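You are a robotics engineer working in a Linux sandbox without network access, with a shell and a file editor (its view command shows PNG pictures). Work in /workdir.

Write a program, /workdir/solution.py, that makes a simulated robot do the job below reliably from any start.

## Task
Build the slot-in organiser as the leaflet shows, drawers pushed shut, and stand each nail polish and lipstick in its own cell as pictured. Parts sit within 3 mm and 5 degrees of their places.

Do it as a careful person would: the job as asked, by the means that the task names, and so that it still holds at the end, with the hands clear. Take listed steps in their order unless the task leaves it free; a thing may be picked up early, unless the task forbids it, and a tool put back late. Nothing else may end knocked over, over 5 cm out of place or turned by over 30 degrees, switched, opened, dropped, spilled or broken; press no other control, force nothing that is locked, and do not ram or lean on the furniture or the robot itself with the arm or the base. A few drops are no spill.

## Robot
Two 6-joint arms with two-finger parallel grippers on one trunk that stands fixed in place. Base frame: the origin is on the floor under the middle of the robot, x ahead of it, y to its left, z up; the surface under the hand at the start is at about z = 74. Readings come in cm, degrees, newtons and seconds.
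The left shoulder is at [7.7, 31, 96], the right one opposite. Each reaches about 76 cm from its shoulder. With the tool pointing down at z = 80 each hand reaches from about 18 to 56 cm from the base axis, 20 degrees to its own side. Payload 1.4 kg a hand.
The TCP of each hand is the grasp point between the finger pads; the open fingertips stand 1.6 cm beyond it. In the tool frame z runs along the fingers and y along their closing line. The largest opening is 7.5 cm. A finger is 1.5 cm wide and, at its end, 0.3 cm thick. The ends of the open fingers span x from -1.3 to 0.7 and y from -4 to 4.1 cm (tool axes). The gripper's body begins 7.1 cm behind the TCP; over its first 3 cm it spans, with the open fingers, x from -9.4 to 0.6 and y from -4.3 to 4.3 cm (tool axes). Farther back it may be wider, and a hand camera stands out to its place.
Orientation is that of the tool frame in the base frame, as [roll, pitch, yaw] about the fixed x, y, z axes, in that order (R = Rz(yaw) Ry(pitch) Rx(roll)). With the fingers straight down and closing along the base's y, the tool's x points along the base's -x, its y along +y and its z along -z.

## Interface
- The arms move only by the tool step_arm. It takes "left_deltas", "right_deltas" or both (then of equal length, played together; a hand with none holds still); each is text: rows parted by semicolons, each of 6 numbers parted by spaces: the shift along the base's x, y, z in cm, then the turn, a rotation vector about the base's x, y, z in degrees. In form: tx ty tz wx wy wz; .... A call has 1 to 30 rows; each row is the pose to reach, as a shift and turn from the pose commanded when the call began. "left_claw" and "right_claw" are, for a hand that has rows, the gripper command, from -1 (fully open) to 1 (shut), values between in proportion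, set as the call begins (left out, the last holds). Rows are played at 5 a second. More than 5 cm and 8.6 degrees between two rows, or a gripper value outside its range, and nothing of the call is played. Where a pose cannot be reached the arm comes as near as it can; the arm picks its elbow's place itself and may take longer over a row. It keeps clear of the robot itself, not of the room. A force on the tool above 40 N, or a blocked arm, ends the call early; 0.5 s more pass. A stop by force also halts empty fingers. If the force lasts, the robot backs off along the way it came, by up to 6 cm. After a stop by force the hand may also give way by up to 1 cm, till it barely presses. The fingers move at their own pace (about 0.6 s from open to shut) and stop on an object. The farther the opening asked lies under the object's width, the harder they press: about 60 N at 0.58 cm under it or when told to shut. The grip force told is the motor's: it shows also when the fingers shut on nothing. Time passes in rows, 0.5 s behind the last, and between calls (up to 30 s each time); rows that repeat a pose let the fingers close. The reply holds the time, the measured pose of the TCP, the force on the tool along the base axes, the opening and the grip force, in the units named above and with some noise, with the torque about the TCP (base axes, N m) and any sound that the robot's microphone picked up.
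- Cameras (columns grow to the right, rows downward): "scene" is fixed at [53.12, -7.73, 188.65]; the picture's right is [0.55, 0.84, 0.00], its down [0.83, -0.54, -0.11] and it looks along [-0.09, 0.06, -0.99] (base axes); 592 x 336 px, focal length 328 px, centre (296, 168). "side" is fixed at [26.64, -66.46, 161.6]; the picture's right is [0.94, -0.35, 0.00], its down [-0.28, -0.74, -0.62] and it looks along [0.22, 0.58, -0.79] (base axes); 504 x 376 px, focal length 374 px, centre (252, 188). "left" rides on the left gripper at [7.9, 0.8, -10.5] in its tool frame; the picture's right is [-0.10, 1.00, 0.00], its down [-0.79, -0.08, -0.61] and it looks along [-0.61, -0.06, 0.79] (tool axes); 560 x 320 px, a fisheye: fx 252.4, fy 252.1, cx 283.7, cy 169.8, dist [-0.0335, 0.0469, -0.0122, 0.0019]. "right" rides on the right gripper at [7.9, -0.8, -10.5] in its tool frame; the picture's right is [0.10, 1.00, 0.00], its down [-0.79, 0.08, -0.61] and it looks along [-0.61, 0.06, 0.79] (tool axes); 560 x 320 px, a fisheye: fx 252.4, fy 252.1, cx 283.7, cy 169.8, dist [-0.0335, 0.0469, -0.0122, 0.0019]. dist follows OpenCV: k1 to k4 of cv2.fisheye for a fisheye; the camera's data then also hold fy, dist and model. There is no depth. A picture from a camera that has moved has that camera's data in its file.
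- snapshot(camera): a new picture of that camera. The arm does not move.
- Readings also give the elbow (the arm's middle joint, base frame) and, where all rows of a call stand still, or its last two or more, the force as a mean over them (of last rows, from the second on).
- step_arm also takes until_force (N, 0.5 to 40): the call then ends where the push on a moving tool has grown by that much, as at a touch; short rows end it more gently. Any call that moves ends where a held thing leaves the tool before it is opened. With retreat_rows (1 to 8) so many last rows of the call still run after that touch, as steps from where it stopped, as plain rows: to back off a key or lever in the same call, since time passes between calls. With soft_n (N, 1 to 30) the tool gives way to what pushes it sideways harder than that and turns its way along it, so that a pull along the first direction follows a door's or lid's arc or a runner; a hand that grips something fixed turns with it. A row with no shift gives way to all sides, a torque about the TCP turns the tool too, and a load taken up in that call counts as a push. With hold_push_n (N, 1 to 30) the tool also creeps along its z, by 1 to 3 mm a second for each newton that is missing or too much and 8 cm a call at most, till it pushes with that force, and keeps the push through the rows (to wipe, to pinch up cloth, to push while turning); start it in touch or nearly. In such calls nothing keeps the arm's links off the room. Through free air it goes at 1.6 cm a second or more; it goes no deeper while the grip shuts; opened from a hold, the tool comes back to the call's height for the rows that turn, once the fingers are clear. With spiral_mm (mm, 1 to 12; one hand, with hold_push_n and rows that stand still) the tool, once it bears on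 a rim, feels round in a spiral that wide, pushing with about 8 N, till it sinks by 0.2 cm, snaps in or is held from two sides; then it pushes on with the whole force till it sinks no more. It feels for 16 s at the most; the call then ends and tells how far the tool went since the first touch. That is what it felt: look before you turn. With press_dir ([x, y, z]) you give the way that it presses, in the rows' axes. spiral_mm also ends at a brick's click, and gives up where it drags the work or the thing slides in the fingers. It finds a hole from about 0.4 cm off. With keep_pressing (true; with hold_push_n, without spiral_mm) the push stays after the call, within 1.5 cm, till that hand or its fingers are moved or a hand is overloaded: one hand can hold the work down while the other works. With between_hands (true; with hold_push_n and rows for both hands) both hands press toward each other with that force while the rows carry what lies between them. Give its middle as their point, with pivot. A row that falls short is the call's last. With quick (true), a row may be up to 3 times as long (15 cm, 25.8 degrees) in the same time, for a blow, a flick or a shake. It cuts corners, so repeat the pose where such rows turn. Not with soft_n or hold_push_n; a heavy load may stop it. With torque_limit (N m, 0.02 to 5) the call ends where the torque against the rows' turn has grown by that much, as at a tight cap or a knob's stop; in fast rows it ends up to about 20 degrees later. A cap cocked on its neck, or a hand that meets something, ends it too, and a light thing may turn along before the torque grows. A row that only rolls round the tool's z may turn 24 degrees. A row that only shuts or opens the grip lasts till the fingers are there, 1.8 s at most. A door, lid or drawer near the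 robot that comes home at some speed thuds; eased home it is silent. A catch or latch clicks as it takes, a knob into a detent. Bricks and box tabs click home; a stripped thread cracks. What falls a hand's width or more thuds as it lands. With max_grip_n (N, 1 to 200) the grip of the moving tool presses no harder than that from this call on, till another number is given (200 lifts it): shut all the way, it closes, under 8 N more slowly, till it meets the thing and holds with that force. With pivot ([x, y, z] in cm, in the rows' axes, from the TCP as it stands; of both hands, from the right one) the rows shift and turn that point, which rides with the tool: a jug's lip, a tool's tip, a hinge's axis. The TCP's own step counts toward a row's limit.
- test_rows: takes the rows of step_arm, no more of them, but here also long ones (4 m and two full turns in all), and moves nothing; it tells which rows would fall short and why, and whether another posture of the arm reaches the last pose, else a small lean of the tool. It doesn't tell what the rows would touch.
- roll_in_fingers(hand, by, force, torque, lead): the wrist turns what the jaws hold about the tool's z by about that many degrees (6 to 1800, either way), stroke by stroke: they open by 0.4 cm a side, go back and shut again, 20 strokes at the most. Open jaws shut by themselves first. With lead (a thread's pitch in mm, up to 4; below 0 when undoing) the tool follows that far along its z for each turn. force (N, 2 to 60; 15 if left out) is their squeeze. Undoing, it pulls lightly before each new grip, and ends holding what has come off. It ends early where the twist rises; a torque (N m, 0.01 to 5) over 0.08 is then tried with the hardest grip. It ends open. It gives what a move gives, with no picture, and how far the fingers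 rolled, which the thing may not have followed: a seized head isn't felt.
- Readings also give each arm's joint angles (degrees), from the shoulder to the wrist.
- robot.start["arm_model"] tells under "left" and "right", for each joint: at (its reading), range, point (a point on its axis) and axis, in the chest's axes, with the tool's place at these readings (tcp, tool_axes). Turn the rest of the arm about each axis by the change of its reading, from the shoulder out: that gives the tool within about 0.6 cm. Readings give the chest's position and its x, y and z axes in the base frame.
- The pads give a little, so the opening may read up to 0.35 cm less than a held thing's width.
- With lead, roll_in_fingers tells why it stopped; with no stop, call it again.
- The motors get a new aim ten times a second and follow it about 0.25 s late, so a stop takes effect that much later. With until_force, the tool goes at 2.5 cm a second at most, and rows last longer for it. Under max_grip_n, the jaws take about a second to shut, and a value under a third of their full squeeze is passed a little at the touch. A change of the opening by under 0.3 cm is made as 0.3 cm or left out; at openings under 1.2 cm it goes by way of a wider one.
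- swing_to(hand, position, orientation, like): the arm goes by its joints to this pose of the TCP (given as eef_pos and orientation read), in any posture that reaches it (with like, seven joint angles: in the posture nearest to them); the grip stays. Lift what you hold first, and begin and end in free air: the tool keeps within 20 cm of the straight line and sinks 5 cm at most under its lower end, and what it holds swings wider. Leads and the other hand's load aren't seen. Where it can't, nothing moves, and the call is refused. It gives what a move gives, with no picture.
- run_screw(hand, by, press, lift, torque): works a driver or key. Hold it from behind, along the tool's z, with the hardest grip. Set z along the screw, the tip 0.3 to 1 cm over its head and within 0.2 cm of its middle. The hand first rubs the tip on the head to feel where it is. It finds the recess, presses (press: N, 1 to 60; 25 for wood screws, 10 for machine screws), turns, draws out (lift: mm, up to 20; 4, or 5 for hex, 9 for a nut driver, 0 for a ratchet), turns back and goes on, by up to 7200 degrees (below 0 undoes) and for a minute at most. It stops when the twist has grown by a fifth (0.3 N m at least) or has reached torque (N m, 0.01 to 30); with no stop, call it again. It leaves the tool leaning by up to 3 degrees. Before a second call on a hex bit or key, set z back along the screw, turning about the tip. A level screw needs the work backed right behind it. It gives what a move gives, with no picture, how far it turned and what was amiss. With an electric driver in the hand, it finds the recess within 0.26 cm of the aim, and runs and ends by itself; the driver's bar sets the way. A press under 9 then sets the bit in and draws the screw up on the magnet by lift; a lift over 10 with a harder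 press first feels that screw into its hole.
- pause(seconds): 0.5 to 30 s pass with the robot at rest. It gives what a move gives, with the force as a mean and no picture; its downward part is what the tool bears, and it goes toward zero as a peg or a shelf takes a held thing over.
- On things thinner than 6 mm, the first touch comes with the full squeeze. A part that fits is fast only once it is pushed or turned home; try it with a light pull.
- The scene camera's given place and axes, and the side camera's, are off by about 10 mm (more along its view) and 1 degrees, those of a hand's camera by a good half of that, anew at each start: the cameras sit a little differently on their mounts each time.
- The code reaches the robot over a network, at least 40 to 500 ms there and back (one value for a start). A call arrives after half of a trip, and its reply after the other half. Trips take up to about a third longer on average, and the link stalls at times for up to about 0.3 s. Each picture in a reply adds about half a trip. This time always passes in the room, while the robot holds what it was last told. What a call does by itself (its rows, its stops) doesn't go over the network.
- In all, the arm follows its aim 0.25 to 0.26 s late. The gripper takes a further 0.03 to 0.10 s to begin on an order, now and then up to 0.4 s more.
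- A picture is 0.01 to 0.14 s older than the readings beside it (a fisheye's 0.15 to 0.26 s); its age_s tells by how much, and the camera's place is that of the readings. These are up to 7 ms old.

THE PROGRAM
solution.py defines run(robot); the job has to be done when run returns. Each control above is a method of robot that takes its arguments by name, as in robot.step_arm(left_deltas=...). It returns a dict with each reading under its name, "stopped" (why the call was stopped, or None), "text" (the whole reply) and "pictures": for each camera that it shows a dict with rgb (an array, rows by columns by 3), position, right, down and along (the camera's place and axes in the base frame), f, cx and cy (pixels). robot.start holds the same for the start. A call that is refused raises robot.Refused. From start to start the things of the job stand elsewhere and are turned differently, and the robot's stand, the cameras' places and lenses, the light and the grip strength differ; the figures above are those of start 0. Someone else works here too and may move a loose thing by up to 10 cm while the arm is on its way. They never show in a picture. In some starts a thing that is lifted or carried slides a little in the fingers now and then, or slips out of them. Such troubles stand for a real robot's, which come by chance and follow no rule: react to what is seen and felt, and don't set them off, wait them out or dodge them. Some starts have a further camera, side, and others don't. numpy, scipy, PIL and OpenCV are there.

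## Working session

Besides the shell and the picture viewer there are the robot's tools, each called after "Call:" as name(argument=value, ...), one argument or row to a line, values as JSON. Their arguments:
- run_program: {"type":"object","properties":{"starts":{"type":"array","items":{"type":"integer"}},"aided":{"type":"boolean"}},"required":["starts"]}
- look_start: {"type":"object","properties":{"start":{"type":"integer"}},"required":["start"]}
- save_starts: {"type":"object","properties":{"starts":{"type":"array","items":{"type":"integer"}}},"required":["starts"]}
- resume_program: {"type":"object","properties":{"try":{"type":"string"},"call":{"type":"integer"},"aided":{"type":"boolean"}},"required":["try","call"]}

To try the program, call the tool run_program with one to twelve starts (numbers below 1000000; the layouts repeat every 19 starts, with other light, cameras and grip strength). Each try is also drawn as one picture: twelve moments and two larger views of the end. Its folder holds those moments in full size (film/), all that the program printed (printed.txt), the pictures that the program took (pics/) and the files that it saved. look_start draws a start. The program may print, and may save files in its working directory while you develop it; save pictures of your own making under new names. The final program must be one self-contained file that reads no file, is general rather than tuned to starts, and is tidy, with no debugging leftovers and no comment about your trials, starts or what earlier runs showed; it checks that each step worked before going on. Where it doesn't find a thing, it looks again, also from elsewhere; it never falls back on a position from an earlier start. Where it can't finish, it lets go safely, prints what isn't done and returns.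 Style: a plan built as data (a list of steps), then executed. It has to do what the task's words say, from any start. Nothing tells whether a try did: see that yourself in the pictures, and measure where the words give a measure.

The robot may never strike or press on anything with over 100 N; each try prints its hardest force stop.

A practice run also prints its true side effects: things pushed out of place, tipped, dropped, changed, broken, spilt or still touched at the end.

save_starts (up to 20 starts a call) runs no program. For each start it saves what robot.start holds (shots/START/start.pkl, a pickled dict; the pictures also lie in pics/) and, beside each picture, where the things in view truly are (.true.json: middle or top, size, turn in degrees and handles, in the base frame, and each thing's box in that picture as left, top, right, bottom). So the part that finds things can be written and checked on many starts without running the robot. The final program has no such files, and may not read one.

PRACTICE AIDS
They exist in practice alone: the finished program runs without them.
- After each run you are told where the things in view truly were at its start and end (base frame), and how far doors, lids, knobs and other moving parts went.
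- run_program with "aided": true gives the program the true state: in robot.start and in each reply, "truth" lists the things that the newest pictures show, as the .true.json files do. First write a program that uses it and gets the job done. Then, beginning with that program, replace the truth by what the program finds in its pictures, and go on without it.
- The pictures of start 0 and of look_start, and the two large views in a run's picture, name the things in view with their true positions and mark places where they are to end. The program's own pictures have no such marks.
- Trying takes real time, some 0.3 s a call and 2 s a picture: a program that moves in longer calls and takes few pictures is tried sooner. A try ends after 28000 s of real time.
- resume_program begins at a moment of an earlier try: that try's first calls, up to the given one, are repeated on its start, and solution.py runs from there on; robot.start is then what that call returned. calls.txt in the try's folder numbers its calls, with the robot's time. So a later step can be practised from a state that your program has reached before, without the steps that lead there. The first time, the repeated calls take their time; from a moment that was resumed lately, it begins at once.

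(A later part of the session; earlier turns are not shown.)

```bash
cd /workdir && cat src/10_geom.py src/20_cam.py src/30_shapes.py
```

```text
import collections
import functools
import itertools
import math

import cv2
import numpy as np
from scipy import ndimage
from scipy.spatial import ConvexHull, cKDTree
from scipy.spatial.distance import cdist
from scipy.spatial.transform import Rotation

# ----------------------------------------------------------------------------------------------
# Poses: 4 x 4 matrices, in centimetres and degrees
# ----------------------------------------------------------------------------------------------

RAD = math.pi / 180
UP = np.array([0.0, 0.0, 1.0])


def unit(v):
    v = np.asarray(v, float)
    return v / (np.linalg.norm(v, axis=-1, keepdims=True) + 1e-12)


def rot(vector):
    """The rotation matrix of a rotation vector in degrees."""
    v = np.asarray(vector, float) * RAD
    angle = math.sqrt(v @ v)
    if angle < 1e-12:
        return np.eye(3)
    x, y, z = v / angle
    k = np.array([[0, -z, y], [z, 0, -x], [-y, x, 0]])
    return np.eye(3) + math.sin(angle) * k + (1 - math.cos(angle)) * k @ k


def rotvec(R):
    return Rotation.from_matrix(R).as_rotvec(degrees=True)


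def pose(p=(0, 0, 0), R=None):
    T = np.eye(4)
    T[:3, 3] = p
    if R is not None:
        T[:3, :3] = R
    return T


def shift(x=0.0, y=0.0, z=0.0):
    return pose((x, y, z))


def turn(x=0.0, y=0.0, z=0.0):
    return pose(R=rot((x, y, z)))


def flat(x, y, z, yaw):
    return pose((x, y, z), rot((0, 0, yaw)))


def inv(T):
    return pose(-T[:3, :3].T @ T[:3, 3], T[:3, :3].T)


def apply(T, points):
    return np.asarray(points, float) @ T[:3, :3].T + T[:3, 3]


def moved(T, balls):
    return np.c_[apply(T, balls[:, :3]), balls[:, 3]]


def about(point, vector):
    """The turn by a rotation vector about a point."""
    return pose(point, rot(vector)) @ pose(-np.asarray(point, float))


def rotated(covariance, R):
    both = np.kron(np.eye(2), R)
    return both @ covariance @ both.T


def step(six):
    return pose(six[:3], rot(six[3:]))


def offset(A, B):
    """Shift and turn that lead from A to B, in the axes of A."""
    D = inv(A) @ B
    return np.r_[D[:3, 3], rotvec(D[:3, :3])]


def blend(A, B, share):
    R = rot(share * rotvec(B[:3, :3] @ A[:3, :3].T)) @ A[:3, :3]
    return pose(A[:3, 3] + share * (B[:3, 3] - A[:3, 3]), R)


def apart(A, B):
    """Distance and angle between two poses."""
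    d = offset(A, B)
    return np.linalg.norm(d[:3]), np.linalg.norm(d[3:])


def yaw_of(T):
    return math.degrees(math.atan2(T[1, 0], T[0, 0]))


def tilt_of(T):
    return math.degrees(math.acos(min(1.0, max(-1.0, T[2, 2]))))


def wrap(angle):
    return (angle + 180.0) % 360.0 - 180.0


def skew(v):
    return np.array([[0, -v[2], v[1]], [v[2], 0, -v[0]], [-v[1], v[0], 0]])


def adjoint(T):
    """Carries a small step (cm, degrees) in the axes of T over to the outer axes."""
    A = np.zeros((6, 6))
    A[:3, :3] = A[3:, 3:] = T[:3, :3]
    A[:3, 3:] = skew(T[:3, 3]) @ T[:3, :3] * RAD
    return A


# ----------------------------------------------------------------------------------------------
# Pictures
# ----------------------------------------------------------------------------------------------


class Picture:
    """One picture with its lens and the camera's place as the robot gives it."""

    def __init__(self, data):
        axes = np.column_stack([data["right"], data["down"], data["along"]])
        self.T = pose(data["position"], Rotation.from_matrix(axes).as_matrix())
        self.f = np.array([data["f"], data.get("fy", data["f"])], float)
        self.centre = np.array([data["cx"], data["cy"]], float) - 0.5
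        self.fisheye = data.get("model") == "fisheye"
        self.dist = np.array(data["dist"], float) if data.get("dist") is not None else None
        self.rgb = np.asarray(data["rgb"])[:, :, :3].astype(np.float32)
        self.size = np.array(self.rgb.shape[1::-1])

    def balance(self, tint):
        """Takes out a colour cast, and keeps glare white."""
        self.rgb = np.minimum(self.rgb / tint, 250 / tint.max())

    def _bent(self, angle):
        a, k = angle * angle, self.dist
        return angle * (1 + a * (k[0] + a * (k[1] + a * (k[2] + a * k[3]))))

    def project(self, P):
        """Pixels of points given in the camera's axes."""
        if self.fisheye:
            r = np.hypot(P[..., 0], P[..., 1]) + 1e-9
            scale = self._bent(np.minimum(np.arctan2(r, P[..., 2]), 1.6)) / r
        else:
            scale = 1 / np.maximum(P[..., 2], 1e-3)
        return P[..., :2] * scale[..., None] * self.f + self.centre

    def rays(self, pixels):
        """Unit directions of pixels, in the camera's axes."""
        m = (np.asarray(pixels, float) - self.centre) / self.f
        if not self.fisheye:
            return unit(np.concatenate([m, np.ones(m.shape[:-1] + (1,))], -1))
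        r = np.linalg.norm(m, axis=-1, keepdims=True) + 1e-9
        angles = np.linspace(0, 1.6, 400)
        angle = np.interp(r, self._bent(angles), angles)
        return np.concatenate([m / r * np.sin(angle), np.cos(angle)], -1)

    def inside(self, pixels, border=3):
        ok = ((pixels > border) & (pixels < self.size - 1 - border)).all(-1)
        if self.fisheye:
            ok &= np.linalg.norm(pixels - self.centre, axis=-1) < 0.485 * self.size[0] - border
        return ok

    def colours(self, pixels, image=None):
        """The picture's values at pixels of any array shape."""
        image = self.rgb if image is None else image
        spots = np.asarray(pixels, np.float32).reshape(-1, 2)
        count = len(spots)
        spots = np.pad(spots, ((0, 1024 - count % 1024), (0, 0))).reshape(-1, 1024, 2)
        values = cv2.remap(image, spots, None, cv2.INTER_LINEAR, borderMode=cv2.BORDER_REPLICATE)
        return values.reshape((-1,) + image.shape[2:])[:count].reshape(np.shape(pixels)[:-1] + image.shape[2:])


# ----------------------------------------------------------------------------------------------
# Shapes of the parts. Each part's origin is the middle of its underside; x runs along it.
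# ----------------------------------------------------------------------------------------------


# Kinds of edge: against whatever lies behind, round a face that is brighter than what adjoins it, round a black cap.
OUTER, BRIGHT, CAP = range(3)


def box(x0, x1, y0, y1, z0, z1):
    return np.array([[min(x0, x1), min(y0, y1), min(z0, z1)], [max(x0, x1), max(y0, y1), max(z0, z1)]], float)


def slab(length, width, z0, z1, x=0.0, y=0.0):
    return box(x - length / 2, x + length / 2, y - width / 2, y + width / 2, z0, z1)


def corners(b):
    return np.array(list(itertools.product(*b.T)))


class Solid:
    """Boxes with boxes cut out of them; knows its outer edges as short pieces, and what it hides."""

    def __init__(self, material, boxes, cuts=(), rounded=0.0, plain=(), spacing=0.25):
        self.material = material
        self.skin = np.vstack([corners(b) for b in boxes])
        every = np.array(list(boxes) + list(cuts))
        grid = [np.unique(every[:, :, a].round(4)) for a in range(3)]
        middles = np.stack(np.meshgrid(*[(g[1:] + g[:-1]) / 2 for g in grid], indexing="ij"), -1)
        full = np.zeros(middles.shape[:3], bool)
        for index, b in enumerate(every):
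            full[((middles > b[0]) & (middles < b[1])).all(-1)] = index < len(boxes)
        self.boxes = np.array(list(self._merged(grid, full)) + list(plain))
        self.hull = np.array([self.boxes[:, 0].min(0), self.boxes[:, 1].max(0)])
        pieces = np.concatenate(list(self._edges(grid, np.pad(full, 1), spacing)))
        for b in boxes if rounded else ():
            off = np.abs(np.abs(pieces[:, :2] - b[:, :2].mean(0)) - (b[1, :2] - b[0, :2]) / 2)
            level = (pieces[:, 2] > b[0, 2] - 1e-3) & (pieces[:, 2] < b[1, 2] + 1e-3)
            pieces = pieces[~((off < rounded).all(1) & level)]
        if material == "dark":
            pieces = pieces[(np.abs(pieces[:, :2]) > self.hull[1, :2] - 0.01).any(1)]
        self.pieces = pieces

    @staticmethod
    def _merged(grid, full):
        left = full.copy()
        while left.any():
            low = np.argwhere(left)[0]
            high = low + 1
            for a in range(3):
                while high[a] < full.shape[a]:
                    wider = high + (np.arange(3) == a)
                    if not full[tuple(map(slice, low, wider))].all():
                        break
                    high = wider
            left[tuple(map(slice, low, high))] = False
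            yield [[grid[a][low[a]] for a in range(3)], [grid[a][high[a]] for a in range(3)]]

    @staticmethod
    def _edges(grid, full, spacing):
        axes = np.eye(3)
        for a, b, c in ((0, 1, 2), (1, 2, 0), (2, 0, 1)):
            cells = full.transpose(a, b, c)
            for j, k, db, dc in itertools.product(range(len(grid[b])), range(len(grid[c])), (0, 1), (0, 1)):
                round_line = cells[1:-1, j:j + 2, k:k + 2]
                runs, _ = ndimage.label((round_line.sum((1, 2)) == 1) & round_line[:, db, dc])
                for (run,) in ndimage.find_objects(runs):
                    start, end = grid[a][run.start], grid[a][run.stop]
                    count = max(1, round((end - start - 0.2) / spacing))
                    along = start + 0.1 + (np.arange(count) + 0.5) / count * (end - start - 0.2)
                    points = along[:, None] * axes[a] + grid[b][j] * axes[b] + grid[c][k] * axes[c]
                    rest = np.r_[axes[a], (1 - 2 * db) * axes[b], (1 - 2 * dc) * axes[c]]
                    yield np.c_[points, np.tile(rest, (count, 1))]

    def outline(self, eye):
        """Edge pieces facing the eye: points, directions, outward directions, ways into the brighter face, kinds."""
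        p, t, n1, n2 = np.split(self.pieces, 4, axis=1)
        sight = unit(eye - p)
        c1, c2 = (n1 * sight).sum(1), (n2 * sight).sum(1)
        first = np.where((c1 > 0) & (c2 > 0), n1[:, 2] + 0.1 * c1 > n2[:, 2] + 0.1 * c2, c1 > c2)
        inward = -np.where(first[:, None], n2, n1)
        crease = (c1 > 0) & (c2 > 0)
        keep = (np.maximum(c1, c2) > 0) & ~(crease & (np.abs(t[:, 2]) > 0.5) & (np.minimum(c1, c2) < 0.15))
        keep &= ~crease | (self.material != "dark")
        bright = crease | (self.material == "white") & (np.where(first, n1[:, 2], n2[:, 2]) > 0.5)
        return p[keep], t[keep], (n1 + n2)[keep], inward[keep], np.where(bright, BRIGHT, OUTER)[keep]

    def hides(self, eye, points):
        """Which points lie behind the part as seen from the eye (all in the part's axes)."""
        way = points - eye
        way = 1 / np.where(np.abs(way) < 1e-9, 1e-9, way)
        hidden = self._hit(self.hull[None], eye, way)
        if hidden.any():
            hidden[hidden] = self._hit(self.boxes, eye, way[hidden])
        return hidden

    @staticmethod
    def _hit(boxes, eye, reciprocal):
        a = (boxes[None, :, 0] - eye) * reciprocal[:, None]
        b = (boxes[None, :, 1] - eye) * reciprocal[:, None]
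        enter, leave = np.minimum(a, b).max(-1), np.maximum(a, b).min(-1)
        return ((enter < leave) & (enter < 1) & (leave > 0)).any(1)


class Round:
    """A stack of upright cylinders, each given as (radius, z from, z to, whether it has the part's colour)."""

    def __init__(self, material, drums):
        self.material, self.drums = material, drums
        self.boxes = np.array([slab(2 * r, 2 * r, z0, z1) for r, z0, z1, _ in drums])
        self.hull = np.array([self.boxes[:, 0].min(0), self.boxes[:, 1].max(0)])
        radius, z0, z1, _ = drums[0]
        self.skin = np.array([(radius * math.cos(a), radius * math.sin(a), z)
                              for a in np.arange(12) * math.pi / 6 for z in (z0, z1)])

    def outline(self, eye):
        """As for a solid: the two flanks of each cylinder, the rim of its top and the near rim of the foot."""
        pieces, bearing, far = [], math.atan2(eye[1], eye[0]), math.hypot(eye[0], eye[1])
        for radius, z0, z1, coloured in self.drums:
            seen = math.acos(min(1.0, radius / max(far, 1e-6)))
            for angle in (bearing - seen, bearing + seen) if seen else ():
                out = np.array([math.cos(angle), math.sin(angle), 0])
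                pieces += [np.r_[radius * out + z * UP, UP, out, -out, not coloured]
                           for z in np.arange(z0 + 0.15, z1 - 0.1, 0.2)]
            for angle in np.arange(0, 2 * math.pi, 0.2 / radius):
                out = np.array([math.cos(angle), math.sin(angle), 0])
                near = abs(wrap((angle - bearing) / RAD)) * RAD < seen
                for z, way in [(z1, out + UP)] + [(z0, out - UP)] * bool(near and not z0):
                    pieces.append(np.r_[radius * out + z * UP, np.cross(UP, out), way, -out, not coloured])
        pieces = np.array(pieces).reshape(-1, 13)
        return (*np.split(pieces[:, :12], 4, axis=1), np.where(pieces[:, 12], CAP, OUTER))

    def hides(self, eye, points):
        way, hidden = points - eye, np.zeros(len(points), bool)
        a, b = (way[:, :2] ** 2).sum(1) + 1e-12, way[:, :2] @ eye[:2]
        rise = np.where(np.abs(way[:, 2]) < 1e-9, 1e-9, way[:, 2])
        for radius, z0, z1, _ in self.drums:
            root = np.sqrt(np.maximum(b * b - a * (eye[:2] @ eye[:2] - radius**2), 0))
            low, high = (z0 - eye[2]) / rise, (z1 - eye[2]) / rise
            enter = np.maximum((-b - root) / a, np.minimum(low, high))
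            leave = np.minimum((-b + root) / a, np.maximum(low, high))
            hidden |= (enter < leave) & (enter < 1) & (leave > 0)
        return hidden


BASE_TOP, GROOVE_FLOOR, GROOVE_X, GROOVE_Y, SIDE_Y, SLOT = 1.6, 0.8, 8.9, 3.7, 0.1, 0.65
DECK_FLOOR, DECK_TOP, CELL_X, NOTCH = 1.0, 3.4, 4.4, 0.46


def grooves(z0, z1):
    return [slab(20.26, SLOT, z0, z1, y=GROOVE_Y)] + [slab(SLOT, 9.86, z0, z1, s * GROOVE_X, SIDE_Y) for s in (-1, 1)]


BASE = Solid("wood", [slab(21.4, 11.6, 0, BASE_TOP)], grooves(GROOVE_FLOOR, BASE_TOP), 0.5,
             plain=[box(-0.2, 0.2, -4.6, 3.2, BASE_TOP, 2.0)])
DECK = Solid("wood", [slab(21.4, 11.6, 0, DECK_FLOOR), slab(18.8, 9.4, DECK_FLOOR, DECK_TOP)],
             [slab(17.2, 7.8, DECK_FLOOR, DECK_TOP), slab(17.8, NOTCH, DECK_FLOOR, DECK_TOP)]
             + [slab(NOTCH, 8.4, DECK_FLOOR, DECK_TOP, i * CELL_X) for i in (-1, 0, 1)], 0.5)
BACK = Solid("white", [slab(20.2, 0.6, 0, 6)], [slab(SLOT, 0.6, 3, 6, s * GROOVE_X) for s in (-1, 1)])
SIDE = Solid("white", [slab(9.8, 0.6, 0, 6)], [slab(SLOT, 0.6, 0, 3, GROOVE_Y - SIDE_Y)])
LONG = Solid("white", [slab(17.7, 0.4, 0, 3)], [slab(NOTCH, 0.4, 1.5, 3, i * CELL_X) for i in (-1, 0, 1)])
SHORT = Solid("white", [slab(8.3, 0.4, 0, 3)], [slab(NOTCH, 0.4, 0, 1.5)])
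DRAWER = Solid("rose", [box(-4.1, 4.1, -3.32, 4.9, 0, 4.4)], [box(-3.8, 3.8, -3.02, 4.6, 0.3, 4.4)], 0.15,
               plain=[box(-0.7, 0.7, -4.9, -3.32, 1.5, 2.9)])
POLISH, LIPSTICK = [(1.5, 0, 3.8, True), (0.74, 4.5, 8.0, False)], [(1.1, 0, 7.4, True)]

# The rack is a tray with a rail for each flat part: the part's shape and its place along and across the tray.
TRAY_FLOOR, RAIL = 0.5, 0.8
RAILS = {"back panel": (BACK, 0, 12.25), "left side": (SIDE, -6.3, 7.85), "right side": (SIDE, 6.3, 7.85),
         "long divider": (LONG, 0, 3.45), "left divider": (SHORT, -6, -0.75), "right divider": (SHORT, 6, -0.75),
         "middle divider": (SHORT, 0, -4.95)}


def tray(rails=()):
    ribs = [slab(1.2 * shape.hull[1, 0], 0.3, TRAY_FLOOR, TRAY_FLOOR + RAIL, x, y + side * (shape.hull[1, 1] + 0.25))
            for shape, x, y in rails for side in (-1, 1)]
    return Solid("dark", [slab(26, 32, 0, 1)], [slab(25.2, 31.2, TRAY_FLOOR, 1)], 1.5, ribs, 0.5)


TRAY, RACK = tray(), tray(RAILS.values())

# The cells as the leaflet shows them from above, knobs at the bottom: the back row and the front row, from the left.
POLISHES = [colour + " polish" for colour in ("teal", "yellow", "blue", "green")]
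LIPSTICKS = [colour + " lipstick" for colour in ("red", "pink", "purple", "orange")]
DRAWERS = ["first drawer", "second drawer"]
SHAPES = {"rack": RACK, "tray": TRAY, "deck": DECK, "base": BASE, **{name: DRAWER for name in DRAWERS},
          **{name: rail[0] for name, rail in RAILS.items()},
          **{name: Round(name.split()[0], POLISH) for name in POLISHES},
          **{name: Round(name.split()[0], LIPSTICK) for name in LIPSTICKS}}

# Where each part belongs: the part that carries it, and its pose on that part.
DECK_GROOVE, CELL_Y, CELLS = 0.6, 2.05, (-6.55, -2.2, 2.2, 6.55)
PLACES = {"back panel": ("base", flat(0, GROOVE_Y, GROOVE_FLOOR, 0)),
          "left side": ("base", flat(-GROOVE_X, SIDE_Y, GROOVE_FLOOR, 90)),
          "right side": ("base", flat(GROOVE_X, SIDE_Y, GROOVE_FLOOR, 90)),
          "deck": ("base", shift(z=GROOVE_FLOOR + 6 - DECK_GROOVE)),
          "first drawer": ("base", shift(-4.39, -1.5, BASE_TOP)),
          "second drawer": ("base", shift(4.39, -1.5, BASE_TOP)),
          "long divider": ("deck", shift(z=DECK_FLOOR)),
          "left divider": ("deck", flat(-CELL_X, 0, DECK_FLOOR, 90)),
          "right divider": ("deck", flat(CELL_X, 0, DECK_FLOOR, 90)),
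          "middle divider": ("deck", flat(0, 0, DECK_FLOOR, 90)),
          **{name: ("deck", shift(x, CELL_Y, DECK_FLOOR)) for name, x in zip(POLISHES, CELLS)},
          **{name: ("deck", shift(x, -CELL_Y, DECK_FLOOR)) for name, x in zip(LIPSTICKS, CELLS)}}
```

```bash
cd /workdir && cat src/35_gripper.py src/40_fit.py src/50_arm.py
```

```text
class Convex:
    """A convex lump that hides what lies behind it."""

    def __init__(self, points, margin=0.0):
        self.points = np.array(points)
        planes = np.unique(ConvexHull(points).equations.round(5), axis=0)
        self.normals, self.limits = planes[:, :3], margin - planes[:, 3]

    def hides(self, eye, points):
        slope, room = (points - eye) @ self.normals.T, self.limits - self.normals @ eye
        share = room / np.where(np.abs(slope) < 1e-9, 1e-9, slope)
        enter = np.where(slope < 0, share, -np.inf).max(1)
        leave = np.where(slope >= 0, share, np.inf).min(1)
        return (enter < leave) & (enter < 1) & (leave > 0)


# A finger in the tool's axes, y measured from its inner face: (x from, x to, thickness, z) from the tip back,
# and the line that its outline takes for the hand's own camera.
FINGER = [(-0.7, 0.62, 0.28, 1.55), (-2.95, 0.66, 0.75, -1.23), (-6.3, 0.68, 2.5, -5.3), (-7.8, 0.68, 2.6, -7.1)]
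FINGER_OUTLINE = [(-4.71, 0.18, -3.4), (-0.84, 0, 1.34), (0.57, 0, 1.54), (0.63, 0.27, 1.53), (0.66, 0.75, -1.23),
                  (0.68, 2.1, -4.5)]
TIP, OPEN = 1.55, 7.5


class Fingers:
    """The outline of both fingers at one opening."""

    def __init__(self, opening):
        pieces = []
        for side in (-1, 1):
            line = (np.array(FINGER_OUTLINE) + (0, opening / 2, 0)) * (1, side, 1)
            for a, b, way in zip(line, line[1:], (1, 1, 0, -1, -1)):
                shares = np.linspace(0.1, 0.9, int(np.linalg.norm(b - a) / 0.15)) if way else (0.4, 0.6)
                inward = (0, way * side, 0) if way else -UP
                pieces += [np.r_[a + share * (b - a), unit(b - a), inward] for share in shares]
        self.points, self.runs, self.inward = np.split(np.array(pieces), 3, axis=1)
        self.material = "dark"

    def outline(self, eye):
        return self.points, self.runs, -self.inward, self.inward, np.full(len(self.points), OUTER)


class Gripper:
    """A gripper at one opening, as far as it hides things."""

    def __init__(self, opening, margin=0.12):
        self.lumps = []
        for side in (-1, 1):
            rings = [[(x, side * (opening / 2 + y), z) for x in (x0, x1) for y in (0, thick)]
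                     for x0, x1, thick, z in FINGER]
            self.lumps += [Convex(rings[0] + rings[1], margin), Convex(sum(rings[1:], []), margin)]
        self.lumps.append(Convex(corners(box(-9.4, 0.7, -4.6, 4.6, -16, -6.0)), margin))

    def hides(self, eye, points):
        return np.any([lump.hides(eye, points) for lump in self.lumps], 0)
# ----------------------------------------------------------------------------------------------
# Fitting shapes to the edges in pictures
# ----------------------------------------------------------------------------------------------


# Hue, its leeway and the least saturation of each paint.
PAINTS = {"red": (359, 7, 0.52), "orange": (21, 7, 0.56), "yellow": (51, 9, 0.5), "green": (106, 18, 0.33),
          "teal": (177, 14, 0.36), "blue": (226, 8, 0.4), "purple": (285, 18, 0.27), "pink": (343, 7, 0.3)}


def ramp(value, low, high):
    return np.clip((value - low) / (high - low), 0, 1)


def likeness(material, rgb):
    """How much each colour looks like the material, from 0 to 1."""
    r, g, b = rgb[..., 0], rgb[..., 1], rgb[..., 2]
    top, low = rgb.max(-1) + 1, rgb.min(-1) + 1
    if material == "wood":
        return ramp((r - b) / top, 0.17, 0.3) * ramp((g - b) / (np.abs(r - b) + 1), 0.25, 0.38) * ramp(r, 40, 70)
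    if material == "white":
        return ramp(low / top, 0.66, 0.8) * ramp(top, 65, 105) * ramp(r / (g + 1), 0.93, 0.97)
    if material == "rose":
        return ramp((r - g) / top, 0.06, 0.14) * ramp((g - b) / (np.abs(r - b) + 1), 0.45, 0.3) * ramp(r, 60, 90)
    if material == "table":
        green = ramp((g - r) / top, 0.02, 0.05) * ramp(np.abs(g - b) / top, 0.09, 0.05)
        return green * ramp(low / top, 0.7, 0.8) * ramp(top, 65, 85) * ramp(top, 225, 200)
    if material == "dark":
        return ramp(top, 125, 85) * ramp(top - low, 45, 25)
    hue, leeway, saturation = PAINTS[material]
    off = np.abs(wrap(np.degrees(np.arctan2(math.sqrt(3) * (g - b), 2 * r - g - b)) - hue))
    return ramp(1 - low / top, saturation - 0.14, saturation) * ramp(off, 1.8 * leeway, leeway) * ramp(top, 25, 45)


# The colour mix that is higher on a part than beside it.
CONTRAST = {"wood": (1, 0.15, -1), "rose": (1, -0.6, 0), "dark": (-0.4, -0.4, -0.4)}


class Node:
    """A pose that a fit may change."""

    def __init__(self, T):
        self.T = np.array(T, float)


class Body:
    """A shape or a picture that rides on a node."""

    def __init__(self, what, node, at=None):
        self.what, self.node, self.at = what, node, np.eye(4) if at is None else at

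    @property
    def T(self):
        return self.node.T @ self.at


class Edges:
    """The visible edge pieces of one body in one view, and how well the picture fits beside each."""

    FINE = 0.5

    def __init__(self, view, body, screens):
        self.view, self.body = view, body
        picture, to_camera = view.what, inv(view.T) @ body.T
        p, t, out, inward, kind = body.what.outline(inv(to_camera)[:3, 3])
        P = apply(to_camera, p)
        pixels = picture.project(P)
        keep = picture.inside(pixels, 5) & (P[:, 2] > 1)
        world = apply(body.T, p + 0.02 * out)
        for screen in screens:
            if keep.any():
                back = inv(screen.T)
                keep[keep] = ~screen.what.hides(apply(back, view.T[:3, 3]), apply(back, world[keep]))
        p, t, inward, kind, P, pixels = (a[keep] for a in (p, t, inward, kind, P, pixels))
        slope = np.stack([(picture.project(P + d) - pixels) / 1e-3 for d in 1e-3 * np.eye(3)], -1)
        run = np.einsum("nij,nj->ni", slope, t @ to_camera[:3, :3].T)
        normal = unit(run[:, ::-1] * (1, -1))
        normal *= np.where(np.einsum("ni,nij,nj->n", normal, slope, inward @ to_camera[:3, :3].T) > 0, -1, 1)[:, None]
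        weight = np.minimum(1, np.linalg.norm(run, axis=1) / 16) * self._clear(p, t, pixels, normal)
        keep = np.diff(np.floor(np.cumsum(np.minimum(1, 2 * weight))), prepend=0) > 0
        self.p, self.kind, self.pixels, self.normal = p[keep], kind[keep, None], pixels[keep], normal[keep]
        self.weight = np.maximum(weight[keep], 0.5)
        self.slope = np.einsum("ni,nij->nj", self.normal, slope[keep])

    @staticmethod
    def _clear(p, t, pixels, normal):
        """Low for pieces that another edge runs close beside."""
        clear = np.ones(len(p))
        if len(p) > 1:
            i, j = cKDTree(pixels).query_pairs(5.0, output_type="ndarray").T
            gap = np.abs(((pixels[j] - pixels[i]) * normal[i]).sum(1))
            other = np.linalg.norm(np.cross(p[j] - p[i], t[i]), axis=1) > 0.15
            beside = other & (np.abs((normal[i] * normal[j]).sum(1)) > 0.9)
            for k in (i, j):
                np.minimum.at(clear, k[beside], 0.15 + 0.85 * ramp(gap[beside], 2.0, 3.5))
        return clear

    def search(self, radius):
        """Scores every place along each piece's normal."""
        picture, material = self.view.what, self.body.what.material
        self.places = np.arange(-radius - 3, radius + 3.01, self.FINE)
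        line = self.pixels[:, None] + self.places[:, None] * self.normal[:, None]
        side = 1.3 * self.normal[:, None, ::-1] * (1, -1)
        colours = sum(picture.colours(line + k * side) for k in (-1, 0, 1)) / 3
        change = ndimage.gaussian_filter1d(colours, 0.6 / self.FINE, axis=1, order=1, mode="nearest") / self.FINE
        self.strength = np.linalg.norm(change, axis=-1) / math.sqrt(3)
        own = likeness(material, colours)
        if (self.kind == CAP).any():
            own = np.where(self.kind == CAP, likeness("dark", colours), own)
        beyond = np.roll(own, -round(2.5 / self.FINE), axis=1) * (material == "dark")
        own = np.roll(own, round(2 / self.FINE), axis=1) * (1 - beyond)
        outer = 0.2 - (change @ CONTRAST[material]) / (self.strength + 1) if material in CONTRAST else 1
        falls = np.where(self.kind == BRIGHT, -change.mean(-1) / (self.strength + 1), outer)
        gate = (0.1 + 0.9 * own) * (0.05 + 0.95 * ramp(falls, 0.0, 0.3)) * picture.inside(line)
        crest = self.strength / (ndimage.maximum_filter1d(self.strength, round(3 / self.FINE) + 1, axis=1) + 1e-6)
        self.score = gate * crest**4 * self.strength**2 / (self.strength**2 + 20)

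    def nearest(self, width):
        """For each piece the best edge near it: its distance in pixels and its score."""
        s = self.strength
        peak = (s[:, 1:-1] >= s[:, :-2]) & (s[:, 1:-1] > s[:, 2:])
        nearness = 1 / (1 + (self.places[1:-1] / width) ** 2)
        k = np.argmax(peak * self.score[:, 1:-1] * nearness, axis=1) + 1
        rows = np.arange(len(k))
        a, b, c = s[rows, k - 1], s[rows, k], s[rows, k + 1]
        between = np.clip(0.5 * (a - c) / np.minimum(a - 2 * b + c, -1e-6), -1, 1)
        return self.places[k] + between * self.FINE, self.score[rows, k] * peak[rows, k - 1]

    def jacobian(self, slots):
        """How far each piece moves along its normal for steps of the free nodes."""
        J = np.zeros((len(self.p), 6 * len(slots)))
        world, pull = apply(self.body.T, self.p), self.slope @ self.view.T[:3, :3].T
        for node, sign in ((self.body.node, 1), (self.view.node, -1)):
            if node in slots:
                local, along = apply(inv(node.T), world), pull @ node.T[:3, :3]
                J[:, slots[node]] += sign * np.c_[along, np.cross(local, along) * RAD]
        return J


class Fit:
    """Finds the poses of free nodes from the edges of bodies in views and from ties between nodes."""

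    def __init__(self):
        self.slots, self.ties, self.sights, self.edges = {}, [], [], []
        self.random = np.random.default_rng(0)

    def tie(self, node, to, at, spread, pivot=None):
        """Frees a node: it lies near `at` on the node `to` (None for the room). The spread is six deviations or
        a covariance, in the node's axes moved by `pivot`."""
        self.slots.setdefault(node, slice(6 * len(self.slots), 6 * len(self.slots) + 6))
        root = np.diag(spread) if np.ndim(spread) == 1 else np.linalg.cholesky(spread)
        self.ties.append((node, to, at, np.linalg.inv(root), np.eye(4) if pivot is None else pivot))

    def see(self, view, bodies, screens=()):
        hiding = [b for b in list(bodies) + list(screens) if hasattr(b.what, "hides")]
        self.sights += [(view, body, hiding) for body in bodies]

    def _prior(self):
        A, r = np.zeros((6 * len(self.ties), 6 * len(self.slots))), np.zeros(6 * len(self.ties))
        for index, (node, to, at, stiffness, pivot) in enumerate(self.ties):
            rows, home = slice(6 * index, 6 * index + 6), (at if to is None else to.T @ at) @ pivot
            r[rows] = -stiffness @ offset(home, node.T @ pivot)
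            A[rows, self.slots[node]] = stiffness @ adjoint(inv(pivot))
            if to in self.slots:
                A[rows, self.slots[to]] -= stiffness @ adjoint(inv(home) @ to.T)
        return A.T @ A, A.T @ r

    def _move(self, x):
        for node, slot in self.slots.items():
            node.T = node.T @ step(x[slot])

    def _look(self, radius):
        self.edges = [e for e in (Edges(*sight) for sight in self.sights) if len(e.p)]
        for e in self.edges:
            e.search(radius)
        return bool(self.edges)

    def sweep(self, radius=24, tries=1200):
        """Tries many poses within the ties and moves to the one that lays most pieces on edges."""
        if not self._look(radius):
            return self
        H, g = self._prior()
        J = np.vstack([e.jacobian(self.slots) for e in self.edges])
        score = np.vstack([e.score * e.weight[:, None] for e in self.edges])
        some = np.linspace(0, len(J) - 1, min(len(J), 220)).astype(int)
        J, score = J[some], score[some] * 100 / len(some)
        root, home = np.linalg.cholesky(np.linalg.inv(H)), np.linalg.solve(H, g)
        reach, axes = np.linalg.svd(J @ root, full_matrices=False)[1:]
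        root = root @ axes[reach > 0.3 * math.sqrt(len(J))].T
        if not root.shape[1]:
            return self
        moves, rest = J @ root / Edges.FINE, J @ home / Edges.FINE + (score.shape[1] - 1) / 2
        rows = np.arange(len(J))
        crowd = self.random.normal(size=(2 * tries, root.shape[1]))
        crowd[0] = np.linalg.lstsq(J @ root, -J @ home, rcond=None)[0]
        shape = np.linalg.cholesky(np.linalg.inv(moves.T @ moves * Edges.FINE**2 / len(J) + np.eye(root.shape[1]) * 4))
        for blur in (4.0, 3.0, 2.2, 1.6, 1.2, 0.9, 0.7):
            bell = np.exp(-0.5 * (np.arange(-24, 25) * Edges.FINE / blur) ** 2)
            wide = ndimage.grey_dilation(np.log(score + 1e-3), structure=np.log(bell + 1e-9)[None], mode="nearest")
            wide = np.exp(wide)
            wide[:, [0, -1]] = 0
            at = np.clip(np.rint(crowd @ moves.T + rest).astype(int), 0, wide.shape[1] - 1)
            merit = wide[rows, at].sum(1) - 0.4 * (crowd**2).sum(1)
            best = crowd[np.argsort(-merit)[:tries // 30]]
            jitter = self.random.normal(size=(tries, root.shape[1])) @ shape.T
            crowd = np.vstack([best, np.repeat(best, 30, 0) + jitter * blur * self.random.uniform(0.1, 0.7, (tries, 1))])
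        self._move(home + root @ best[0])
        return self

    def refine(self, widths=(2.0, 1.2, 0.8, 0.6)):
        """Draws the pieces onto the edges next to them."""
        for width in widths:
            H, g = self._prior()
            self.covariance = np.linalg.inv(H)
            if not self._look(max(3, round(2.5 * width))):
                break
            J = np.vstack([e.jacobian(self.slots) for e in self.edges])
            d, score = np.hstack([e.nearest(width) for e in self.edges])
            weight, x = score * np.concatenate([e.weight for e in self.edges]), np.zeros(len(g))
            for _ in range(6):
                w = weight / (1 + ((d - J @ x) / width) ** 2) ** 2
                self.covariance = np.linalg.inv(H + J.T @ (J * w[:, None]))
                x = self.covariance @ (g + J.T @ (w * d))
            self._move(x)
        return self

    def support(self, body=None, view=None):
        """The share of a body's visible pieces that lie on an edge, and their number."""
        hits = count = 0.0
        for e in self.edges:
            if body in (None, e.body) and view in (None, e.view):
                d, score = e.nearest(0.8)
                hits += (e.weight * ramp(score, 0.1, 0.4) * ramp(np.abs(d), 1.4, 0.7)).sum()
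                count += e.weight.sum()
        return hits / max(count, 1e-6), count

    def doubt(self, node):
        """The covariance that is left in a node's pose, in its own axes."""
        return self.covariance[self.slots[node], self.slots[node]]




# ----------------------------------------------------------------------------------------------
# The arms
# ----------------------------------------------------------------------------------------------

DOWN = turn(y=180)
LIMITS = np.array([[-148, 173], [-88, 118], [22, 175], [-88, 88], [2, 178], [-118, 118]], float)
UPPER_ARM, FOREARM, ELBOW_SET = 26.4, math.hypot(24.5, 6), math.degrees(math.atan2(6, 24.5))
WRIST = np.array([-4.4, 0, -16.63])
STIFFNESS = np.array([80, 80, 80, 10, 10, 10]) * RAD  # N m for a degree that a joint trails its command
FRICTION = np.array([0.12, 0.33, 0.12, 0.18, 0.2, 0.22])  # degrees that a joint trails as it moves
REST = np.array([-40.0, -15.0, 105.0, 80.0, 90.0, 0.0])


@functools.lru_cache
def hand_balls(opening):
    """Balls (x, y, z, radius) that fill the fingers, the gripper and its camera, in the tool's axes."""
    x0, x1, thick, z = np.array(FINGER)[::-1].T
    balls = []
    for at in (1.4, 0.9, 0.4, -0.3, -1.1, -2.1, -3.3, -4.7, -6.2):
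        radius, low, high = np.interp(at, z, thick) / 2, np.interp(at, z, x0), np.interp(at, z, x1)
        across = np.linspace(low + radius, high - radius, max(3, round((high - low) / (2.2 * radius + 0.3))))
        balls += [(x, side * (opening / 2 + radius), at, radius) for x in across for side in (-1, 1)]
    balls += [(x, y, -8.6, 1.7) for x in (-7.9, -5.6, -3.2, -0.9) for y in (-3.2, -1.1, 1.1, 3.2)]
    balls += [(-4.4, y, -12, 3.6) for y in (-1.5, 1.5)] + [(2, 0, -12.5, 2.4), (5, 0, -13, 2.4), (8.5, 0, -11.5, 2.9)]
    return np.array(balls + [(*WRIST, 4.6)])


BULK = np.array([(x, y, -8.6, 1.7) for x in (-7.9, -0.9) for y in (-3.2, 3.2)] + [(8.5, 0, -11.5, 2.9), (-4.4, 0, -12, 4.6)])


def trunk_gaps(points, radii):
    """The distance from balls to the plate that the arms stand on."""
    ahead, above = points[..., 0] - 16.0, points[..., 2] - 88.5
    return np.hypot(np.maximum(ahead, 0), np.maximum(above, 0)) + np.minimum(np.maximum(ahead, above), 0) - radii


class Arm:
    """One arm: its kinematics, its readings, and how far the hand truly lies from them."""

    def __init__(self, name, start):
        self.name, self.side = name, 1 if name == "right" else -1
        self.foot = np.array([6.0, -30.0 * self.side, 96.0])
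        self.take(start)
        self.aim, self.sent = self.read.copy(), self.read.copy()
        self.joints, self.drag = self.solve(self.read)[0], np.zeros(6)
        self.push, self.spot, self.trim = np.zeros(3), np.zeros(3), np.zeros(3)
        self.lens = Picture(start["pictures"][name])
        self.given_mount = inv(self.read) @ self.lens.T
        self.mount = self.given_mount.copy()
        self.error = np.zeros(6)
        self.doubt = np.diag([0.5, 0.5, 0.5, 2.2, 2.2, 2.2]) ** 2
        self.seen_at = self.read.copy()
        self.holds = None

    def take(self, reply):
        """Takes over the readings of a reply."""
        angles = reply[self.name + "_orientation"]
        self.read = pose(reply[self.name + "_eef_pos"], Rotation.from_euler("xyz", angles, degrees=True).as_matrix())
        self.opening = reply[self.name + "_grip_width"]
        self.squeeze = reply[self.name + "_gripper_force"]
        self.force = np.array(reply[self.name + "_wrist_force"], float)

    def solve(self, T):
        """Joint angles for one pose or many, and the slack to the limits of reach (about cm; below 0 if beyond)."""
        R = T[..., :3, :3]
        W = T[..., :3, 3] + R @ WRIST - self.foot
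        phi = np.arctan2(W[..., 1], W[..., 0])
        c, s = np.cos(phi), np.sin(phi)
        out, across = c[..., None] * R[..., 0, :] + s[..., None] * R[..., 1, :], c[..., None] * R[..., 1, :]
        across = across - s[..., None] * R[..., 0, :]
        pitch = np.arctan2(-out[..., 2], -R[..., 2, 2])
        swing, roll = np.arcsin(np.clip(across[..., 2], -1, 1)), np.arctan2(-across[..., 0], across[..., 1])
        r, z = np.hypot(W[..., 0], W[..., 1]) - 2 + 7.4 * np.sin(pitch), W[..., 2] + 7.4 * np.cos(pitch)
        a, b, far = UPPER_ARM, FOREARM, np.hypot(r, z)
        shoulder = np.arctan2(r, z) - np.arccos(np.clip((a * a + far * far - b * b) / (2 * a * far), -1, 1))
        elbow = np.arccos(np.clip((far * far - a * a - b * b) / (2 * a * b), -1, 1)) + ELBOW_SET * RAD
        q = np.stack([self.side * phi, shoulder, elbow, pitch - shoulder - elbow + math.pi,
                      math.pi / 2 - self.side * swing, -self.side * roll], -1) / RAD
        room = np.minimum(q - LIMITS[:, 0] + (0, 0, 90, 0, 0, 0), LIMITS[:, 1] - q).min(-1)
        return q, np.minimum(a + b - far, room / 5)

    def slack(self, T):
        """How far one pose or many are from the limits of reach and from the trunk."""
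        bulk = BULK[:, :3] @ np.swapaxes(T[..., :3, :3], -1, -2) + T[..., None, :3, 3]
        return np.minimum(self.solve(T)[1], trunk_gaps(bulk, BULK[:, 3]).min(-1) + 0.5)

    def links(self, q):
        """The tool's pose for joint angles, and the places of shoulder, elbow, forearm's end and wrist."""
        plane, pitch = rot((0, 0, self.side * q[0])), q[1] + q[2] + q[3] - 180
        parts = [(0, (2, 0, 0)), (q[1], (0, 0, UPPER_ARM)), (q[1] + q[2] - 90, (24.5, 0, 6)), (pitch, (0, 0, -7.4))]
        points = self.foot + np.cumsum([plane @ rot((0, angle, 0)) @ part for angle, part in parts], 0)
        R = plane @ rot((0, pitch, 0)) @ rot((self.side * (90 - q[4]), 0, 0)) @ rot((0, 0, -self.side * q[5]))
        R = R @ DOWN[:3, :3]
        return pose(points[3] - R @ WRIST, R), points

    def jacobian(self, q):
        """The shift (cm) and turn (degrees) of the tool for a degree of each joint, in the room's axes."""
        T, points = self.links(q)
        plane = rot((0, 0, self.side * q[0]))
        swing = plane @ rot((0, q[1] + q[2] + q[3] - 180, 0))[:, 0]
        axes = np.array([self.side * UP, *[plane[:, 1]] * 3, -self.side * swing, self.side * T[:3, 2]])
        levers = T[:3, 3] - np.array([self.foot, *points, points[3]])
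        return np.vstack([np.cross(axes, levers).T * RAD, axes.T])

    def command(self, read, push, spot):
        """The pose to ask for so that the soft joints get to a reading against their friction, bear what the hand
        holds and push with a force (room axes) at a spot (tool axes)."""
        q = np.clip(self.solve(read)[0], *LIMITS.T)
        self.drag, self.joints = np.clip(self.drag + (q - self.joints) / 0.15, -1, 1), q
        forces = [(push, spot)]
        if self.holds:
            forces.append((self.holds.weight * UP, apply(self.holds.at, self.holds.middle)))
        J = self.jacobian(q)
        torque = sum(force @ J[:3] / RAD + np.cross(read[:3, :3] @ at, force) @ J[3:] for force, at in forces) / 100
        trimmed = self.solve(pose(self.trim) @ read)[0]
        return self.links(np.clip(trimmed + FRICTION * self.drag + torque / STIFFNESS, *LIMITS.T))[0]

    def balls(self, T, opening):
        """Balls round the hand and the links of the arm, in the room."""
        shoulder, elbow, end, _ = self.links(self.solve(T)[0])[1]
        links = np.vstack([np.linspace(shoulder, elbow, 5)[2:], np.linspace(elbow, end, 6)[1:]])
        return np.vstack([moved(T, hand_balls(round(opening, 1))), np.c_[links, np.full(len(links), 4.6)]])

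    def laden(self, T):
        """Balls round the arm as it is now and what it holds, at another pose."""
        load = [moved(T @ self.holds.at, self.holds.balls)] if self.holds else []
        return np.vstack([self.balls(T, self.opening)] + load)

    def plane(self, T):
        """The turn of the plane that the arm works in at a pose."""
        W = apply(T, WRIST) - self.foot
        return rot((0, 0, math.atan2(W[1], W[0]) / RAD))

    def true(self, read):
        """The true pose for a reading."""
        plane = self.plane(read)
        return pose(read[:3, 3] + plane @ self.error[:3], rot(plane @ self.error[3:]) @ read[:3, :3])

    def reading(self, true):
        """The readings at which the hand has one true pose or many."""
        read = np.array(true)
        for _ in range(2 if read.ndim == 2 else 1):
            W = read[..., :3, 3] + read[..., :3, :3] @ WRIST - self.foot
            phi = np.arctan2(W[..., 1], W[..., 0])
            c, s, zero = np.cos(phi), np.sin(phi), 0 * phi
            plane = np.stack([c, -s, zero, s, c, zero, zero, zero, zero + 1], -1).reshape(np.shape(phi) + (3, 3))
            read[..., :3, 3] = true[..., :3, 3] - plane @ self.error[:3]
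            read[..., :3, :3] = plane @ rot(-self.error[3:]) @ np.swapaxes(plane, -1, -2) @ true[..., :3, :3]
        return read

    @property
    def T(self):
        return self.true(self.read)

    def spread(self, wider=1.0):
        """The covariance of the true pose, in the tool's axes; it grows with the way since the last look."""
        far, angle = np.array(apart(self.seen_at, self.read)) + 8 * (wider - 1)
        shifted, turned = min(0.5, 0.06 + 0.015 * far + 0.005 * angle), min(1.6, 0.2 + 0.025 * far + 0.012 * angle)
        grown = self.doubt + np.diag([shifted] * 3 + [turned] * 3) ** 2 * wider**2
        return rotated(grown, self.read[:3, :3].T @ self.plane(self.read))

    def learn(self, true, covariance):
        """Takes over a true pose that was seen."""
        back = self.plane(self.read).T
        self.error = np.r_[back @ (true[:3, 3] - self.read[:3, 3]), back @ rotvec(true[:3, :3] @ self.read[:3, :3].T)]
        self.doubt, self.seen_at = rotated(covariance, back @ self.read[:3, :3]), self.read.copy()

    def outward(self, T, lean):
        """A pose leant about its TCP so that the fingers point away from the arm's foot."""
        way = unit((T[:3, 3] - self.foot) * (1, 1, 0))
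        return about(T[:3, 3], lean * np.cross(way, UP)) @ T

    def within_reach(self, T):
        """A true pose, leant outward as little as it takes to reach it."""
        leant = np.array([self.outward(T, lean) for lean in range(0, 42, 2)])
        return leant[np.argmax(np.minimum(self.slack(self.reading(leant)), 1.2))]


def paced(start, poses, pace, turning):
    """One pose for each row along a list of poses: at most `pace` cm and `turning` degrees from row to row."""
    poses = [start] + list(poses)
    costs = [max(far / pace, angle / turning, 1e-6) for far, angle in map(apart, poses, poses[1:])]
    marks = np.r_[0, np.cumsum(costs)]
    count = max(1, math.ceil(marks[-1] - 1e-3))
    if count > 3:
        speeds = np.r_[0.3, 0.7, np.ones(count - 2), 0.7, 0.3]
    else:
        speeds = np.ones(count)
    rows = []
    for mark in np.cumsum(speeds) / speeds.sum() * marks[-1]:
        k = min(np.searchsorted(marks, mark), len(costs))
        rows.append(blend(poses[k - 1], poses[k], min(1.0, (mark - marks[k - 1]) / costs[k - 1])))
    return rows
```

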